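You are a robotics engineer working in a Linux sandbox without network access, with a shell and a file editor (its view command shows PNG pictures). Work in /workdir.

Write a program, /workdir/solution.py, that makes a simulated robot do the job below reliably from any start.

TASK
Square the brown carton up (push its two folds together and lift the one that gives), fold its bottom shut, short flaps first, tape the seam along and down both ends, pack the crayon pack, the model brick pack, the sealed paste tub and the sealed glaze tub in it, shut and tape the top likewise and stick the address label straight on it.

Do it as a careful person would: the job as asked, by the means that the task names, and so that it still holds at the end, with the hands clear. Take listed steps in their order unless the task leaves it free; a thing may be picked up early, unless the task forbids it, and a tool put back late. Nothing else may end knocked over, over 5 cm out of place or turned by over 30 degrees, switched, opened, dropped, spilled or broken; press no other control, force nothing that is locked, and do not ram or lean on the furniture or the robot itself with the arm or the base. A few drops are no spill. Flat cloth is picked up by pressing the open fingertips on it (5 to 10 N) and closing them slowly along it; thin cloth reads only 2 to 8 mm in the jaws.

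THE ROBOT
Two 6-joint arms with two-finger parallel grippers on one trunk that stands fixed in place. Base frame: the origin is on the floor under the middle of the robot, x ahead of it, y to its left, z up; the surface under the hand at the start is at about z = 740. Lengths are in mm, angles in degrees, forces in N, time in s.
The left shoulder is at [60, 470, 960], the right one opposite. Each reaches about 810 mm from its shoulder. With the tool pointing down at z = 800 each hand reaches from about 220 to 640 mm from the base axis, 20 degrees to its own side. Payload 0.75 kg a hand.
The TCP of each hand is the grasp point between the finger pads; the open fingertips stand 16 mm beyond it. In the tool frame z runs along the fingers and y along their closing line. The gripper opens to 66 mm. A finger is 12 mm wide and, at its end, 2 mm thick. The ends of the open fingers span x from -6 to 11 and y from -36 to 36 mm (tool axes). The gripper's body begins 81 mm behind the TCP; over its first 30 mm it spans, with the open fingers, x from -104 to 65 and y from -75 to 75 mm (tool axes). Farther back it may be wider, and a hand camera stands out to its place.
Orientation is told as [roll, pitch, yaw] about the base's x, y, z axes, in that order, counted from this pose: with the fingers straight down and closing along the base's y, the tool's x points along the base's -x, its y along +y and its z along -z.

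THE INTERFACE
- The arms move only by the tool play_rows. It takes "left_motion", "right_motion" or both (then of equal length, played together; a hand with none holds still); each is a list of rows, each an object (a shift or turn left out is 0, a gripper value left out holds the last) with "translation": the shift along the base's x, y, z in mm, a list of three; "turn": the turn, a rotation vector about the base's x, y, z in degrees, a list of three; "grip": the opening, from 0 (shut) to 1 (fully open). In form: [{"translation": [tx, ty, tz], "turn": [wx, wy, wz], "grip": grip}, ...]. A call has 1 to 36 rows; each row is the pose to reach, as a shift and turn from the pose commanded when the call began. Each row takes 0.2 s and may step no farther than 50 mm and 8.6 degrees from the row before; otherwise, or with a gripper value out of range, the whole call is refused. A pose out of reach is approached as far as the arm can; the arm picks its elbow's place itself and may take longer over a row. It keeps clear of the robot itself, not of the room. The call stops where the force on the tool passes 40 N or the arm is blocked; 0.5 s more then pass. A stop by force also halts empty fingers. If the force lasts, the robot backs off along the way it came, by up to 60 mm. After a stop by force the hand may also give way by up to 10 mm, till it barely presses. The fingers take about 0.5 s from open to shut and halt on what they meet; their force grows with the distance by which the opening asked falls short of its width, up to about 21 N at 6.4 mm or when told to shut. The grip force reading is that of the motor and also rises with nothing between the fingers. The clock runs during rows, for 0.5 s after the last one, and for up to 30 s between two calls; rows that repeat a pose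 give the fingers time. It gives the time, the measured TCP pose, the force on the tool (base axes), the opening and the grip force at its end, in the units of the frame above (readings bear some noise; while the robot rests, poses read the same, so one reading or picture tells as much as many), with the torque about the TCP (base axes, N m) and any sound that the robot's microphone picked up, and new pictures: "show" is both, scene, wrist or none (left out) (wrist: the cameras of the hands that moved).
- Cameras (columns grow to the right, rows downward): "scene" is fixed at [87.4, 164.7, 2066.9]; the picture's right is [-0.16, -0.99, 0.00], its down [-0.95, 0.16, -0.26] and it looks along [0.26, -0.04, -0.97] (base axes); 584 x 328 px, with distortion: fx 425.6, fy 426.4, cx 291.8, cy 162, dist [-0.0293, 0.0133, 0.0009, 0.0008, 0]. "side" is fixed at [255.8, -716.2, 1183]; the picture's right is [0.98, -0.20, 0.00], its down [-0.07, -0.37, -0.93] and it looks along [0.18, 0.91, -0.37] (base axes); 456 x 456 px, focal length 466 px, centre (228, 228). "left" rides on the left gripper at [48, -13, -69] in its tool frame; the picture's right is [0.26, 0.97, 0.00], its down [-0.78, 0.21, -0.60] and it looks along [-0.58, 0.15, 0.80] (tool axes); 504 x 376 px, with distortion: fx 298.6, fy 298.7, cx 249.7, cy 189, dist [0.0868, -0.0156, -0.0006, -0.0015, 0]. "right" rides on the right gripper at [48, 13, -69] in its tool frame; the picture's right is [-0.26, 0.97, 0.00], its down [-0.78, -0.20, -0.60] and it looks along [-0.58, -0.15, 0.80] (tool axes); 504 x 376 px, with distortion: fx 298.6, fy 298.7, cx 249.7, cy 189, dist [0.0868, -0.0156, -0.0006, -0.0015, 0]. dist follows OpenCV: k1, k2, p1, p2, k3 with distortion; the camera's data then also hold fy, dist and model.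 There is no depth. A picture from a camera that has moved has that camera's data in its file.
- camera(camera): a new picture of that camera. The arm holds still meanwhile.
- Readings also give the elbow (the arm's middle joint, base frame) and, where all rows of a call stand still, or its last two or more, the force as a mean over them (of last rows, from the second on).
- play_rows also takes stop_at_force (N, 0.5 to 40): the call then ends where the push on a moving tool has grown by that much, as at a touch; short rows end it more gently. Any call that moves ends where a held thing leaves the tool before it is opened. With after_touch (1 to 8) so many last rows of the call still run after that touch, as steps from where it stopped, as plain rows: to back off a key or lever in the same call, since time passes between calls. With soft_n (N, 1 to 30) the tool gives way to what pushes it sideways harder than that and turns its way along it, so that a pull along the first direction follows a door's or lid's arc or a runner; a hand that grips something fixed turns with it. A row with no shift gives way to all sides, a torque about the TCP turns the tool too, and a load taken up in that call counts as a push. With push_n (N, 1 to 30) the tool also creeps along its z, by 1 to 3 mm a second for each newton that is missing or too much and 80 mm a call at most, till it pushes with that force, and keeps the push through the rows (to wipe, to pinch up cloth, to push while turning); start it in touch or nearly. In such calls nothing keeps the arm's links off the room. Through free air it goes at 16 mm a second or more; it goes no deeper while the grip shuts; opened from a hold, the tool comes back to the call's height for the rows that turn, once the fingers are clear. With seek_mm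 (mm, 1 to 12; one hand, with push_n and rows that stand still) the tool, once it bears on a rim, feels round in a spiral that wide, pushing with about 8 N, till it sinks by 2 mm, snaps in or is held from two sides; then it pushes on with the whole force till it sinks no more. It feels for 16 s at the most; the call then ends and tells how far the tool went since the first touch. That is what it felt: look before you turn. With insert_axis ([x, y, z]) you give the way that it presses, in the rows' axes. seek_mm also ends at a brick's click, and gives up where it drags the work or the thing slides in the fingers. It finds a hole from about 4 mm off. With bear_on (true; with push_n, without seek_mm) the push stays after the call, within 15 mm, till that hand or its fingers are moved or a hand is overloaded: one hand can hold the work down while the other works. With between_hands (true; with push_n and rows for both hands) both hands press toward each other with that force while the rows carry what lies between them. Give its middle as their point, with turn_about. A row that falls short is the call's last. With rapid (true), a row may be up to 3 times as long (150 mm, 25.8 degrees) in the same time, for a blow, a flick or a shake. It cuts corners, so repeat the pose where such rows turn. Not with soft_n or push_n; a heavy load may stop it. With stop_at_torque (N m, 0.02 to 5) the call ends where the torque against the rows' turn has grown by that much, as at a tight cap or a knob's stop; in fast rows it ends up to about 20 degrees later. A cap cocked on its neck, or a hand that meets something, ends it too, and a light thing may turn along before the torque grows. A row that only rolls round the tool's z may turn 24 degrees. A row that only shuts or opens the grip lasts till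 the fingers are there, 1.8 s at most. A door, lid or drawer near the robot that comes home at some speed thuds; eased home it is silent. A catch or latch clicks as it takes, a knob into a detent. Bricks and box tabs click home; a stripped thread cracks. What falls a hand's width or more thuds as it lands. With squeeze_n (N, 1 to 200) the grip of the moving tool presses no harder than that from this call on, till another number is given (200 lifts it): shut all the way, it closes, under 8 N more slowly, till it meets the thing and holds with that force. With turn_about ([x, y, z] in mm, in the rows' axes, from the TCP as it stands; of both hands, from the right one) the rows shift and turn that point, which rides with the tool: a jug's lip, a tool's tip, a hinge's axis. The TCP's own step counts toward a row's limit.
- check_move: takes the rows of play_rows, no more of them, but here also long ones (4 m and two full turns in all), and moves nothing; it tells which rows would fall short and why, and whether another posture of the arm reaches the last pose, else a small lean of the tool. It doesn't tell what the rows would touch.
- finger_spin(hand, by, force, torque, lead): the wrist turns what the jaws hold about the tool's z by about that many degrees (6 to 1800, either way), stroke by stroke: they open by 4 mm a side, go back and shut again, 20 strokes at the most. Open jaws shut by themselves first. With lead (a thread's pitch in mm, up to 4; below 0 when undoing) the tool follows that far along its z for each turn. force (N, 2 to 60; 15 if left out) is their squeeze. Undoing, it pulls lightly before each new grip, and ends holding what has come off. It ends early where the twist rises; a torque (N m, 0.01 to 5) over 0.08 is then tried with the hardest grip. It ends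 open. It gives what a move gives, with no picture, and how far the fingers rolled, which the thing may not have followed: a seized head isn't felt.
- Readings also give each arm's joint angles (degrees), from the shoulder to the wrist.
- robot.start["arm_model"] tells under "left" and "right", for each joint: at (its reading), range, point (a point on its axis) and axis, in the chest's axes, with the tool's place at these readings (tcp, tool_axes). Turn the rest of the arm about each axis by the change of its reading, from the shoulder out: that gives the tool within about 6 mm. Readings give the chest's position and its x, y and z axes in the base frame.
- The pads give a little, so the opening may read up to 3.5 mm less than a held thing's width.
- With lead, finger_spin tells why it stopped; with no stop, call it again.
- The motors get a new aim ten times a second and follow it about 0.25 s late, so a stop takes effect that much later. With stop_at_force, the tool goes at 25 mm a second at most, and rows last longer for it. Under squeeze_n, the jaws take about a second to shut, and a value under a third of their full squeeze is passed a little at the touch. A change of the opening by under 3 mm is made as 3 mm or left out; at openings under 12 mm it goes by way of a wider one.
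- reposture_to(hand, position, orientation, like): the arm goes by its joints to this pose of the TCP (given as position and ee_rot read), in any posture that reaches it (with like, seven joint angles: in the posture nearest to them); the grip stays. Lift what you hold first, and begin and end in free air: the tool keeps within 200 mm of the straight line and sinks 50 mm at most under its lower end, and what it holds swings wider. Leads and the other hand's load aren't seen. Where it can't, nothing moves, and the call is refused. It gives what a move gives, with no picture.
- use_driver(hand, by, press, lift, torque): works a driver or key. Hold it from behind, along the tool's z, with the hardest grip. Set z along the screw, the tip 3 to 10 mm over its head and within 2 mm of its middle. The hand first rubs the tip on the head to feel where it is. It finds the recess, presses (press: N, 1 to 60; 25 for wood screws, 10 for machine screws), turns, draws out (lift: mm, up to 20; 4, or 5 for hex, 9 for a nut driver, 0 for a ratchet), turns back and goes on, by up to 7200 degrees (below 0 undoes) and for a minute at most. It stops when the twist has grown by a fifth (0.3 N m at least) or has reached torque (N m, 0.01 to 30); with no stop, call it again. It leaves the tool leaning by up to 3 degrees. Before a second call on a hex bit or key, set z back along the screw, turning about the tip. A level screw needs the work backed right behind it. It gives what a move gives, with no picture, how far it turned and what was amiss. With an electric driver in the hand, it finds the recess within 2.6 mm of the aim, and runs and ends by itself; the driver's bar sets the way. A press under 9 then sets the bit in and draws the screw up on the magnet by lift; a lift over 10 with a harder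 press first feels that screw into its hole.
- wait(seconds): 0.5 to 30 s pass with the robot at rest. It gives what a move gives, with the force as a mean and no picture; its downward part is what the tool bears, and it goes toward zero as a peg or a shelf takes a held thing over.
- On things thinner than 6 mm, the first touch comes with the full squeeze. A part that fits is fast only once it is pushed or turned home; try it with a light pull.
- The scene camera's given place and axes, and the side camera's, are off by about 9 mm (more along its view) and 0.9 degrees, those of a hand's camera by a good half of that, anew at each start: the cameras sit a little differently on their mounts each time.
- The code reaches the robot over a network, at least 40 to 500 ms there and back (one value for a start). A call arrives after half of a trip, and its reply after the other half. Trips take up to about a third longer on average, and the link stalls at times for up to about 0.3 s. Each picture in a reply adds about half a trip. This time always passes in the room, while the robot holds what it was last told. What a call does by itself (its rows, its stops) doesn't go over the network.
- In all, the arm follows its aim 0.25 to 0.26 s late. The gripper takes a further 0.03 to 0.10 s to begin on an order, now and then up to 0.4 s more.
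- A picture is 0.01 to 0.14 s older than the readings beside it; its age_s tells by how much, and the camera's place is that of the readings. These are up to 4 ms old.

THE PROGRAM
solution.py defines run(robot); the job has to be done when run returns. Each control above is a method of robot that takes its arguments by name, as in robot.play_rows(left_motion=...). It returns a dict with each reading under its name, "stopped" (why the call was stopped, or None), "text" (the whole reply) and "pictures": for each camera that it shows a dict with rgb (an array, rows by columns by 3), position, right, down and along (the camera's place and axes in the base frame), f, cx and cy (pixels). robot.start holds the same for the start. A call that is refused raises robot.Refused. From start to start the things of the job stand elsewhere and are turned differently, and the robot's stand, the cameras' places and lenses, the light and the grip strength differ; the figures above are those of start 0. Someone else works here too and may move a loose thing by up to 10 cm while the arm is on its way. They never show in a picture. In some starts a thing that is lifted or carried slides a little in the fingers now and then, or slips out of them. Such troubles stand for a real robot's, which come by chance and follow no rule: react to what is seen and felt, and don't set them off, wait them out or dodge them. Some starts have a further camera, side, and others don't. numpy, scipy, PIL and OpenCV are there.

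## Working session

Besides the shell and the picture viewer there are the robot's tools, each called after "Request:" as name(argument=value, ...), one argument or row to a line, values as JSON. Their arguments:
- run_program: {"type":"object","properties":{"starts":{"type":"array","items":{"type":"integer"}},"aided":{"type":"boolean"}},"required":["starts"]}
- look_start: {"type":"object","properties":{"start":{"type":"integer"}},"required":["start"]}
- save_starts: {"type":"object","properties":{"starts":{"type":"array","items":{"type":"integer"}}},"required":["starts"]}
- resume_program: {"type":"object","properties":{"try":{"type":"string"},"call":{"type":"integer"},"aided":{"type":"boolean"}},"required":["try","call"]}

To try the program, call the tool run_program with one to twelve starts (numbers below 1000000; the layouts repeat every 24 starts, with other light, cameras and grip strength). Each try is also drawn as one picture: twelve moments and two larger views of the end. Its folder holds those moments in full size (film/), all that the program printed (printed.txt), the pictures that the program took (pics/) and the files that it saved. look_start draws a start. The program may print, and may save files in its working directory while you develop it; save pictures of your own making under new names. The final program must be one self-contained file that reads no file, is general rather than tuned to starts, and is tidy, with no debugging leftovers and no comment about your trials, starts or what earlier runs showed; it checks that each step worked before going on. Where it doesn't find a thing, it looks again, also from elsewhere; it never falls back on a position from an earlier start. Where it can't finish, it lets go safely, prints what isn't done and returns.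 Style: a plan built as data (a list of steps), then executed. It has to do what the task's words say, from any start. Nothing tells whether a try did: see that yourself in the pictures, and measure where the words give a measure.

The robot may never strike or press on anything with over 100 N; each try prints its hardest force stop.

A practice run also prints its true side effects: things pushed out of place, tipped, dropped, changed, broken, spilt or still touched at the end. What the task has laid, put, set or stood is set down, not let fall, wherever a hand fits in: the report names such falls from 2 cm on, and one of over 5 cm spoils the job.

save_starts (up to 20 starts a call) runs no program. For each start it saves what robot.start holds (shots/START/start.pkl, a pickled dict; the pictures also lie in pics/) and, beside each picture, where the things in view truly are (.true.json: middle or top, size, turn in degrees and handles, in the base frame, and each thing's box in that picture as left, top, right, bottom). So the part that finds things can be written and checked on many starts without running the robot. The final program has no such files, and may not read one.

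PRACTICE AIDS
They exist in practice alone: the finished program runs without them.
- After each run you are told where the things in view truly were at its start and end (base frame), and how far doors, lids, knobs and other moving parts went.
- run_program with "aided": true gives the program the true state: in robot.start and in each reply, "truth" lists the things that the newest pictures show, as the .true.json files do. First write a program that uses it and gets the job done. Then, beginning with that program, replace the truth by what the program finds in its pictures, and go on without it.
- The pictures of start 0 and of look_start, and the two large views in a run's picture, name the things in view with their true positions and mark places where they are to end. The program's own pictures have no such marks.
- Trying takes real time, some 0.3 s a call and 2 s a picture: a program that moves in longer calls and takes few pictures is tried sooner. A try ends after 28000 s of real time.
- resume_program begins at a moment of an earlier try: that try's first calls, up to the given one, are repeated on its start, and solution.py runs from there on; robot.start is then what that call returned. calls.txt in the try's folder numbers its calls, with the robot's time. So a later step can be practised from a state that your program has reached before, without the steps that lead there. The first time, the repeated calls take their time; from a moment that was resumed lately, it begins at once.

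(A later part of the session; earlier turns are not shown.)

Request:
run_program(
  starts=[1013,1014,1015,1016,1017,1018],
  aided=false,
)

```text
start 1013: the program ran to its end; ended at 2504 s after 1082 calls; force stops 0; side effects: none; picture: runs/130_start1013/film.png
truly, at the start (base frame, mm): crayon pack middle [301.0, 293.0, 758.0], turned -91.0 degrees; brown carton inside top [303.0, -65.0, 818.0], turned -76.0 degrees; model brick pack middle [390.0, 202.0, 765.0], turned -91.0 degrees; sealed paste tub middle [391.0, 312.0, 768.0], turned -91.0 degrees; sealed glaze tub middle [299.0, 185.0, 767.0], turned -91.0 degrees; address label middle [498.0, 278.0, 815.0], turned -90.0 degrees; label feeder middle [524.0, 278.0, 777.0], turned -90.0 degrees; brown carton left wall middle [337.0, -20.0, 748.0], turned to 2.0 degrees (shut 90.0, open 0.0); brown carton left top flap middle [419.0, 1.0, 748.0], turned to 0.0 degrees (shut 90.0, open 0.0); brown carton left bottom flap middle [255.0, -41.0, 748.0], turned to 0.0 degrees (shut 90.0, open 0.0); brown carton front top flap middle [432.0, -32.0, 742.0], turned to 0.0 degrees (shut 90.0, open 0.0); brown carton front bottom flap middle [260.0, -76.0, 742.0], turned to 0.0 degrees (shut 90.0, open 0.0); order parts board middle [345.0, 252.0, 744.0], turned -91.0 degrees; brown carton back wall middle [383.0, -199.0, 751.0], turned to 178.0 degrees (shut 90.0, open 0.0); brown carton back top flap middle [469.0, -177.0, 751.0], turned to 0.0 degrees (shut 90.0, open 0.0); brown carton back bottom flap middle [297.0, -221.0, 751.0], turned to 0.0 degrees (shut 90.0, open 0.0)
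truly, at the end (base frame, mm): brown carton middle [487.0, -88.0, 792.0], turned -67.0 degrees; crayon pack middle [393.0, -73.0, 757.0], turned 113.0 degrees; brown carton inside top [416.0, -118.0, 748.0], turned -67.0 degrees; model brick pack middle [454.0, -127.0, 763.0], turned 25.0 degrees; sealed paste tub middle [385.0, -158.0, 766.0], turned 124.0 degrees; sealed glaze tub middle [451.0, -77.0, 765.0], turned -13.0 degrees; address label middle [386.0, -136.0, 845.0], turned -158.0 degrees; brown carton right top flap middle [445.0, -189.0, 835.0], turned to 96.6 degrees (shut 90.0, open 0.0); red tape gun middle [478.0, -362.0, 769.0], turned 12.0 degrees; order parts board middle [345.0, 252.0, 744.0], turned -91.0 degrees; brown carton back top flap middle [383.0, -138.0, 843.0], turned to 90.0 degrees (shut 90.0, open 0.0); brown carton right wall middle [460.0, -224.0, 792.0], turned to 87.7 degrees (shut 90.0, open 0.0); brown carton back wall middle [348.0, -152.0, 792.0], turned to 92.3 degrees (shut 90.0, open 0.0); folded t-shirt middle [420.0, -663.0, 771.0], turned -89.0 degrees; label feeder middle [524.0, 278.0, 777.0], turned -90.0 degrees; folded t-shirt middle [428.0, -658.0, 750.0], turned -91.0 degrees
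truly, parts that move: brown carton left wall turns from 90 (shut) to 0 (open) degrees: 2 at the start, 2 to 135 on the way, 87.7 at the end; brown carton left top flap turns from 90 (shut) to 0 (open) degrees: 0 at the start, 0 to 155.3 on the way, 93.2 at the end; brown carton left bottom flap turns from 90 (shut) to 0 (open) degrees: 0 at the start, 0 to 156.2 on the way, 89.7 at the end; brown carton front top flap turns from 90 (shut) to 0 (open) degrees: 0 at the start, -111.8 to 90.4 on the way, 90.3 at the end; brown carton front bottom flap turns from 90 (shut) to 0 (open) degrees: 0 at the start, -0.2 to 90.4 on the way, 90 at the end; brown carton back wall turns from 90 (shut) to 0 (open) degrees: 178 at the start, 45 to 178 on the way, 92.3 at the end; brown carton back top flap turns from 90 (shut) to 0 (open) degrees: 0 at the start, -114.8 to 90.5 on the way, 90 at the end; brown carton back bottom flap turns from 90 (shut) to 0 (open) degrees: 0 at the start, -2.6 to 90.5 on the way, 90 at the end
The carton is packed, taped and labelled.

start 1014: the program ran to its end; ended at 2544 s after 1085 calls; force stops 0; side effects: none; picture: runs/130_start1014/film.png
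truly, at the start (base frame, mm): brown carton middle [474.0, -27.0, 742.0], turned -105.0 degrees; crayon pack middle [426.0, 197.0, 758.0], turned 91.0 degrees; brown carton inside top [431.0, -16.0, 818.0], turned -105.0 degrees; model brick pack middle [335.0, 286.0, 765.0], turned 91.0 degrees; sealed paste tub middle [336.0, 176.0, 768.0], turned 91.0 degrees; sealed glaze tub middle [425.0, 305.0, 767.0], turned 91.0 degrees; address label middle [570.0, 243.0, 815.0], turned -72.0 degrees; brown carton front bottom flap middle [389.0, -4.0, 742.0], turned to 0.0 degrees (shut 90.0, open 0.0); brown carton left bottom flap middle [402.0, 29.0, 748.0], turned to 0.0 degrees (shut 90.0, open 0.0); brown carton back bottom flap middle [349.0, -149.0, 751.0], turned to 0.0 degrees (shut 90.0, open 0.0); brown carton left wall middle [484.0, 7.0, 748.0], turned to 2.0 degrees (shut 90.0, open 0.0); brown carton right bottom flap middle [344.0, -184.0, 744.0], turned to -0.0 degrees (shut 90.0, open 0.0); brown carton back wall middle [435.0, -172.0, 751.0], turned to 178.0 degrees (shut 90.0, open 0.0); brown carton right wall middle [426.0, -206.0, 744.0], turned to 2.0 degrees (shut 90.0, open 0.0); order parts board middle [381.0, 236.0, 744.0], turned 91.0 degrees; brown carton left top flap middle [566.0, -16.0, 748.0], turned to 0.0 degrees (shut 90.0, open 0.0)
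truly, at the end (base frame, mm): brown carton middle [486.0, -92.0, 792.0], turned -68.0 degrees; crayon pack middle [392.0, -74.0, 757.0], turned -68.0 degrees; brown carton inside top [415.0, -121.0, 748.0], turned -68.0 degrees; model brick pack middle [453.0, -131.0, 763.0], turned 24.0 degrees; sealed paste tub middle [385.0, -161.0, 766.0], turned 63.0 degrees; sealed glaze tub middle [449.0, -82.0, 765.0], turned 141.0 degrees; address label middle [382.0, -139.0, 845.0], turned -158.0 degrees; red tape gun middle [451.0, -408.0, 769.0], turned 7.0 degrees; brown carton right top flap middle [442.0, -193.0, 836.0], turned to 95.4 degrees (shut 90.0, open 0.0); brown carton back top flap middle [381.0, -142.0, 843.0], turned to 90.1 degrees (shut 90.0, open 0.0); brown carton right wall middle [458.0, -228.0, 792.0], turned to 87.5 degrees (shut 90.0, open 0.0); order parts board middle [381.0, 236.0, 744.0], turned 91.0 degrees; brown carton back wall middle [346.0, -156.0, 792.0], turned to 92.5 degrees (shut 90.0, open 0.0); folded t-shirt middle [470.0, -663.0, 771.0], turned -89.0 degrees; brown carton right bottom flap middle [442.0, -193.0, 745.0], turned to 89.7 degrees (shut 90.0, open 0.0); brown carton front top flap middle [451.0, -107.0, 843.0], turned to 90.3 degrees (shut 90.0, open 0.0)
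truly, parts that move: brown carton front bottom flap turns from 90 (shut) to 0 (open) degrees: 0 at the start, -0.8 to 90.4 on the way, 90 at the end; brown carton left bottom flap turns from 90 (shut) to 0 (open) degrees: 0 at the start, 0 to 155.3 on the way, 89.7 at the end; brown carton back bottom flap turns from 90 (shut) to 0 (open) degrees: 0 at the start, -2.6 to 90.6 on the way, 90 at the end; brown carton left wall turns from 90 (shut) to 0 (open) degrees: 2 at the start, 2 to 135 on the way, 87.5 at the end; brown carton right bottom flap turns from 90 (shut) to 0 (open) degrees: -0 at the start, -0.1 to 165 on the way, 89.7 at the end; brown carton back wall turns from 90 (shut) to 0 (open) degrees: 178 at the start, 45 to 178 on the way, 92.5 at the end; brown carton right wall turns from 90 (shut) to 0 (open) degrees: 2 at the start, 2 to 135 on the way, 87.5 at the end; brown carton left top flap turns from 90 (shut) to 0 (open) degrees: 0 at the start, 0 to 155.6 on the way, 93.8 at the end
The carton is packed, taped and labelled.

start 1015: the program ran to its end; ended at 2205 s after 1084 calls; force stops 0; side effects: none; picture: runs/130_start1015/film.png
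truly, at the start (base frame, mm): brown carton middle [450.0, 9.0, 742.0], turned -92.0 degrees; crayon pack middle [331.0, 288.0, 758.0], turned -93.0 degrees; brown carton inside top [405.0, 11.0, 818.0], turned -92.0 degrees; model brick pack middle [416.0, 194.0, 765.0], turned -93.0 degrees; sealed paste tub middle [422.0, 304.0, 768.0], turned -93.0 degrees; sealed glaze tub middle [326.0, 180.0, 767.0], turned -93.0 degrees; address label middle [577.0, 250.0, 815.0], turned -112.0 degrees; brown carton back bottom flap middle [355.0, -138.0, 751.0], turned to 0.0 degrees (shut 90.0, open 0.0); brown carton front bottom flap middle [361.0, 12.0, 742.0], turned to 0.0 degrees (shut 90.0, open 0.0); brown carton left bottom flap middle [366.0, 47.0, 748.0], turned to 0.0 degrees (shut 90.0, open 0.0); order parts board middle [374.0, 246.0, 744.0], turned -93.0 degrees; brown carton right bottom flap middle [358.0, -173.0, 744.0], turned to -0.0 degrees (shut 90.0, open 0.0); brown carton back wall middle [444.0, -141.0, 751.0], turned to 178.0 degrees (shut 90.0, open 0.0); brown carton left wall middle [451.0, 44.0, 748.0], turned to 2.0 degrees (shut 90.0, open 0.0); brown carton right wall middle [443.0, -176.0, 744.0], turned to 2.0 degrees (shut 90.0, open 0.0); label feeder middle [601.0, 240.0, 777.0], turned -112.0 degrees
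truly, at the end (base frame, mm): brown carton middle [491.0, -83.0, 792.0], turned -67.0 degrees; crayon pack middle [395.0, -66.0, 757.0], turned 111.0 degrees; brown carton inside top [420.0, -113.0, 748.0], turned -67.0 degrees; model brick pack middle [459.0, -123.0, 763.0], turned 25.0 degrees; sealed paste tub middle [387.0, -151.0, 765.0], turned 124.0 degrees; sealed glaze tub middle [454.0, -72.0, 765.0], turned 94.0 degrees; address label middle [389.0, -130.0, 845.0], turned -156.0 degrees; brown carton right top flap middle [449.0, -184.0, 835.0], turned to 96.5 degrees (shut 90.0, open 0.0); brown carton back top flap middle [387.0, -133.0, 843.0], turned to 90.1 degrees (shut 90.0, open 0.0); brown carton right wall middle [465.0, -218.0, 792.0], turned to 87.7 degrees (shut 90.0, open 0.0); order parts board middle [374.0, 246.0, 744.0], turned -93.0 degrees; red tape gun middle [525.0, -395.0, 769.0], turned -14.0 degrees; brown carton back wall middle [352.0, -148.0, 792.0], turned to 92.3 degrees (shut 90.0, open 0.0); folded t-shirt middle [470.0, -663.0, 771.0], turned -89.0 degrees; brown carton right bottom flap middle [449.0, -184.0, 745.0], turned to 89.7 degrees (shut 90.0, open 0.0); folded t-shirt middle [478.0, -658.0, 750.0], turned -91.0 degrees
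truly, parts that move: brown carton back bottom flap turns from 90 (shut) to 0 (open) degrees: 0 at the start, -2.8 to 90.5 on the way, 90 at the end; brown carton front bottom flap turns from 90 (shut) to 0 (open) degrees: 0 at the start, -0.3 to 90.4 on the way, 90 at the end; brown carton left bottom flap turns from 90 (shut) to 0 (open) degrees: 0 at the start, 0 to 155.7 on the way, 89.7 at the end; brown carton right bottom flap turns from 90 (shut) to 0 (open) degrees: -0 at the start, -0 to 159.2 on the way, 89.7 at the end; brown carton back wall turns from 90 (shut) to 0 (open) degrees: 178 at the start, 45 to 178 on the way, 92.3 at the end; brown carton left wall turns from 90 (shut) to 0 (open) degrees: 2 at the start, 2 to 135 on the way, 87.7 at the end; brown carton right wall turns from 90 (shut) to 0 (open) degrees: 2 at the start, 2 to 135 on the way, 87.7 at the end; brown carton back top flap turns from 90 (shut) to 0 (open) degrees: 0 at the start, -115.9 to 90.5 on the way, 90.1 at the end
The carton is packed, taped and labelled.

start 1016: the program ran to its end; ended at 1424 s after 634 calls; force stops 0; side effects: none; picture: runs/130_start1016/film.png
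truly, at the start (base frame, mm): crayon pack middle [298.0, 351.0, 758.0], turned -93.0 degrees; brown carton inside top [392.0, -46.0, 818.0], turned -65.0 degrees; model brick pack middle [384.0, 257.0, 765.0], turned -93.0 degrees; sealed paste tub middle [389.0, 367.0, 768.0], turned -93.0 degrees; sealed glaze tub middle [293.0, 244.0, 767.0], turned -93.0 degrees; address label middle [499.0, 320.0, 815.0], turned -101.0 degrees; brown carton left bottom flap middle [341.0, -31.0, 748.0], turned to 0.0 degrees (shut 90.0, open 0.0); brown carton front bottom flap middle [352.0, -64.0, 742.0], turned to 0.0 degrees (shut 90.0, open 0.0); brown carton left wall middle [418.0, 5.0, 748.0], turned to 2.0 degrees (shut 90.0, open 0.0); label feeder middle [524.0, 315.0, 777.0], turned -101.0 degrees; order parts board middle [341.0, 309.0, 744.0], turned -93.0 degrees; brown carton left top flap middle [495.0, 40.0, 748.0], turned to 0.0 degrees (shut 90.0, open 0.0); brown carton back bottom flap middle [415.0, -200.0, 751.0], turned to 0.0 degrees (shut 90.0, open 0.0); brown carton front top flap middle [514.0, 10.0, 742.0], turned to 0.0 degrees (shut 90.0, open 0.0); brown carton back wall middle [495.0, -163.0, 751.0], turned to 178.0 degrees (shut 90.0, open 0.0); brown carton right bottom flap middle [433.0, -231.0, 744.0], turned to -0.0 degrees (shut 90.0, open 0.0)
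truly, at the end (base frame, mm): brown carton middle [393.0, -98.0, 895.0], turned -77.0 degrees; crayon pack middle [298.0, 351.0, 758.0], turned -93.0 degrees; brown carton inside top [436.0, -88.0, 819.0], turned -77.0 degrees; model brick pack middle [384.0, 257.0, 765.0], turned -93.0 degrees; sealed paste tub middle [389.0, 367.0, 768.0], turned -93.0 degrees; sealed glaze tub middle [293.0, 244.0, 767.0], turned -93.0 degrees; address label middle [499.0, 320.0, 815.0], turned -101.0 degrees; red tape gun middle [385.0, -418.0, 769.0], turned -6.0 degrees; brown carton right top flap middle [335.0, -228.0, 819.0], turned to 0.5 degrees (shut 90.0, open 0.0); order parts board middle [341.0, 309.0, 744.0], turned -93.0 degrees; brown carton right wall middle [418.0, -210.0, 818.0], turned to 87.5 degrees (shut 90.0, open 0.0); brown carton front top flap middle [306.0, -117.0, 895.0], turned to 1.0 degrees (shut 90.0, open 0.0); label feeder middle [524.0, 315.0, 777.0], turned -101.0 degrees; folded t-shirt middle [420.0, -663.0, 771.0], turned -89.0 degrees; brown carton right bottom flap middle [456.0, -162.0, 817.0], turned to 89.9 degrees (shut 90.0, open 0.0); folded t-shirt middle [429.0, -658.0, 750.0], turned -91.0 degrees
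truly, parts that move: brown carton left bottom flap turns from 90 (shut) to 0 (open) degrees: 0 at the start, 0 to 151.3 on the way, 89.9 at the end; brown carton front bottom flap turns from 90 (shut) to 0 (open) degrees: 0 at the start, -7.6 to 90.4 on the way, 90.2 at the end; brown carton left wall turns from 90 (shut) to 0 (open) degrees: 2 at the start, 2 to 135 on the way, 87.5 at the end; brown carton left top flap turns from 90 (shut) to 0 (open) degrees: 0 at the start, 0 to 0 on the way, -0 at the end; brown carton back bottom flap turns from 90 (shut) to 0 (open) degrees: 0 at the start, -3 to 90.4 on the way, 90.2 at the end; brown carton front top flap turns from 90 (shut) to 0 (open) degrees: 0 at the start, 0 to 2 on the way, 1 at the end; brown carton back wall turns from 90 (shut) to 0 (open) degrees: 178 at the start, 45 to 178 on the way, 92.5 at the end; brown carton right bottom flap turns from 90 (shut) to 0 (open) degrees: -0 at the start, -0 to 155.8 on the way, 89.9 at the end
turn_over: right hand out of reach, approached as far as the arm can: row 23 (row 23: the arm would meet the robot's body; short by 15.0 mm and 4.0 degrees)
turn_over: right hand out of reach, approached as far as the arm can: row 23 (row 23: the arm would meet the robot's body; short by 17.0 mm and 5.0 degrees)
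turn_over: right hand out of reach, approached as far as the arm can: row 23 (row 23: the arm would meet the robot's body; short by 16.0 mm and 5.0 degrees)
turn_over: right hand out of reach, approached as far as the arm can: row 23 (row 23: the arm would meet the robot's body; short by 17.0 mm and 4.0 degrees)
turn_over: right hand out of reach, approached as far as the arm can: row 23 (row 23: the arm would meet the robot's body; short by 19.0 mm and 5.0 degrees)
turn_over: right hand out of reach, approached as far as the arm can: row 23 (row 23: the arm would meet the robot's body; short by 17.0 mm and 4.0 degrees)
turn_over: right hand out of reach, approached as far as the arm can: row 23 (row 23: the arm would meet the robot's body; short by 17.0 mm and 5.0 degrees)
Not done: turn the carton over; pack the crayon pack; pack the model brick pack; pack the paste tub; pack the glaze tub; fold the short top flaps; shut and tape the top; leave the tape gun in its place; stick the label on; get the label straight; clear the hands

start 1017: the program ran to its end; ended at 2325 s after 1196 calls; force stops 0; side effects: none; picture: runs/130_start1017/film.png
truly, at the start (base frame, mm): brown carton middle [505.0, -17.0, 742.0], turned -86.0 degrees; crayon pack middle [481.0, 194.0, 758.0], turned 102.0 degrees; brown carton inside top [460.0, -20.0, 818.0], turned -86.0 degrees; model brick pack middle [374.0, 262.0, 765.0], turned 102.0 degrees; sealed paste tub middle [398.0, 155.0, 768.0], turned 102.0 degrees; sealed glaze tub middle [458.0, 299.0, 767.0], turned 102.0 degrees; address label middle [599.0, 303.0, 815.0], turned -73.0 degrees; brown carton left bottom flap middle [417.0, 12.0, 748.0], turned to 0.0 degrees (shut 90.0, open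 0.0); brown carton front bottom flap middle [416.0, -23.0, 742.0], turned to 0.0 degrees (shut 90.0, open 0.0); order parts board middle [429.0, 223.0, 744.0], turned 102.0 degrees; brown carton back bottom flap middle [427.0, -173.0, 751.0], turned to 0.0 degrees (shut 90.0, open 0.0); brown carton left wall middle [502.0, 18.0, 748.0], turned to 2.0 degrees (shut 90.0, open 0.0); brown carton right bottom flap middle [433.0, -207.0, 744.0], turned to -0.0 degrees (shut 90.0, open 0.0); brown carton back wall middle [515.0, -166.0, 751.0], turned to 178.0 degrees (shut 90.0, open 0.0); label feeder middle [624.0, 311.0, 777.0], turned -73.0 degrees; brown carton right wall middle [518.0, -201.0, 744.0], turned to 2.0 degrees (shut 90.0, open 0.0)
truly, at the end (base frame, mm): brown carton middle [490.0, -99.0, 792.0], turned -68.0 degrees; crayon pack middle [395.0, -84.0, 757.0], turned -69.0 degrees; brown carton inside top [419.0, -127.0, 748.0], turned -68.0 degrees; model brick pack middle [461.0, -137.0, 763.0], turned 24.0 degrees; sealed paste tub middle [396.0, -164.0, 766.0], turned 107.0 degrees; sealed glaze tub middle [454.0, -86.0, 765.0], turned 155.0 degrees; address label middle [386.0, -146.0, 845.0], turned -159.0 degrees; brown carton right top flap middle [446.0, -199.0, 838.0], turned to 92.3 degrees (shut 90.0, open 0.0); brown carton back top flap middle [385.0, -147.0, 843.0], turned to 90.0 degrees (shut 90.0, open 0.0); brown carton right wall middle [461.0, -234.0, 792.0], turned to 87.6 degrees (shut 90.0, open 0.0); brown carton back wall middle [350.0, -161.0, 792.0], turned to 92.4 degrees (shut 90.0, open 0.0); order parts board middle [429.0, 223.0, 744.0], turned 102.0 degrees; brown carton right bottom flap middle [446.0, -199.0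, 745.0], turned to 89.7 degrees (shut 90.0, open 0.0); brown carton front top flap middle [455.0, -113.0, 843.0], turned to 90.2 degrees (shut 90.0, open 0.0); red tape gun middle [560.0, -337.0, 769.0], turned -5.0 degrees; brown carton back bottom flap middle [385.0, -147.0, 742.0], turned to 90.0 degrees (shut 90.0, open 0.0)
truly, parts that move: brown carton left bottom flap turns from 90 (shut) to 0 (open) degrees: 0 at the start, 0 to 152.5 on the way, 89.7 at the end; brown carton front bottom flap turns from 90 (shut) to 0 (open) degrees: 0 at the start, -0.4 to 90.4 on the way, 90 at the end; brown carton back bottom flap turns from 90 (shut) to 0 (open) degrees: 0 at the start, -2.5 to 90.4 on the way, 90 at the end; brown carton left wall turns from 90 (shut) to 0 (open) degrees: 2 at the start, 2 to 135 on the way, 87.6 at the end; brown carton right bottom flap turns from 90 (shut) to 0 (open) degrees: -0 at the start, -0 to 156.7 on the way, 89.7 at the end; brown carton back wall turns from 90 (shut) to 0 (open) degrees: 178 at the start, 45 to 178 on the way, 92.4 at the end; brown carton right wall turns from 90 (shut) to 0 (open) degrees: 2 at the start, 2 to 135 on the way, 87.6 at the end; brown carton left top flap turns from 90 (shut) to 0 (open) degrees: 0 at the start, 0 to 153.6 on the way, 91.9 at the end
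line_up: the flat carton does not get to a good place
The carton is packed, taped and labelled.

start 1018: the program ran to its end; ended at 2237 s after 1096 calls; force stops 0; side effects: none; picture: runs/130_start1018/film.png
truly, at the start (base frame, mm): brown carton middle [499.0, -20.0, 742.0], turned -82.0 degrees; crayon pack middle [422.0, 173.0, 758.0], turned 0.0 degrees; brown carton inside top [454.0, -26.0, 818.0], turned -82.0 degrees; model brick pack middle [512.0, 263.0, 765.0], turned 0.0 degrees; sealed paste tub middle [402.0, 263.0, 768.0], turned 0.0 degrees; sealed glaze tub middle [530.0, 173.0, 767.0], turned 0.0 degrees; address label middle [624.0, 297.0, 815.0], turned -92.0 degrees; brown carton left bottom flap middle [410.0, 3.0, 748.0], turned to 0.0 degrees (shut 90.0, open 0.0); brown carton front bottom flap middle [411.0, -32.0, 742.0], turned to 0.0 degrees (shut 90.0, open 0.0); brown carton back bottom flap middle [431.0, -181.0, 751.0], turned to 0.0 degrees (shut 90.0, open 0.0); order parts board middle [462.0, 218.0, 744.0], turned 0.0 degrees; brown carton left wall middle [494.0, 15.0, 748.0], turned to 2.0 degrees (shut 90.0, open 0.0); brown carton right bottom flap middle [440.0, -215.0, 744.0], turned to -0.0 degrees (shut 90.0, open 0.0); brown carton back wall middle [519.0, -168.0, 751.0], turned to 178.0 degrees (shut 90.0, open 0.0); brown carton left top flap middle [578.0, 27.0, 748.0], turned to 0.0 degrees (shut 90.0, open 0.0); brown carton front top flap middle [587.0, -8.0, 742.0], turned to 0.0 degrees (shut 90.0, open 0.0)
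truly, at the end (base frame, mm): brown carton middle [485.0, -91.0, 792.0], turned -67.0 degrees; crayon pack middle [386.0, -77.0, 757.0], turned 113.0 degrees; brown carton inside top [415.0, -120.0, 748.0], turned -67.0 degrees; model brick pack middle [453.0, -129.0, 763.0], turned 24.0 degrees; sealed paste tub middle [384.0, -160.0, 766.0], turned -144.0 degrees; sealed glaze tub middle [442.0, -83.0, 765.0], turned 143.0 degrees; address label middle [386.0, -135.0, 845.0], turned -156.0 degrees; brown carton right top flap middle [443.0, -192.0, 838.0], turned to 92.1 degrees (shut 90.0, open 0.0); red tape gun middle [479.0, -353.0, 769.0], turned 5.0 degrees; brown carton back top flap middle [382.0, -141.0, 843.0], turned to 89.9 degrees (shut 90.0, open 0.0); brown carton right wall middle [459.0, -226.0, 792.0], turned to 87.6 degrees (shut 90.0, open 0.0); brown carton back wall middle [346.0, -156.0, 792.0], turned to 92.4 degrees (shut 90.0, open 0.0); order parts board middle [462.0, 218.0, 744.0], turned 0.0 degrees; brown carton right bottom flap middle [443.0, -192.0, 745.0], turned to 89.7 degrees (shut 90.0, open 0.0); brown carton front top flap middle [450.0, -105.0, 843.0], turned to 90.2 degrees (shut 90.0, open 0.0); brown carton back bottom flap middle [381.0, -141.0, 742.0], turned to 90.0 degrees (shut 90.0, open 0.0)
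truly, parts that move: brown carton left bottom flap turns from 90 (shut) to 0 (open) degrees: 0 at the start, 0 to 154.8 on the way, 89.7 at the end; brown carton front bottom flap turns from 90 (shut) to 0 (open) degrees: 0 at the start, -0.9 to 90.4 on the way, 90 at the end; brown carton back bottom flap turns from 90 (shut) to 0 (open) degrees: 0 at the start, -2.8 to 90.4 on the way, 90 at the end; brown carton left wall turns from 90 (shut) to 0 (open) degrees: 2 at the start, 2 to 135 on the way, 87.6 at the end; brown carton right bottom flap turns from 90 (shut) to 0 (open) degrees: -0 at the start, -0 to 156.1 on the way, 89.7 at the end; brown carton back wall turns from 90 (shut) to 0 (open) degrees: 178 at the start, 45 to 178 on the way, 92.4 at the end; brown carton left top flap turns from 90 (shut) to 0 (open) degrees: 0 at the start, 0 to 154.9 on the way, 91.8 at the end; brown carton front top flap turns from 90 (shut) to 0 (open) degrees: 0 at the start, -111.4 to 90.4 on the way, 90.2 at the end
The carton is packed, taped and labelled.
```

```bash
cd /workdir; ls; ls tries | tail -20
```

```text
dev
log.txt
m.png
m2.png
pics
runs
shots
solution.py
src
start0
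tmpls: cannot access 'tries': No such file or directory
```

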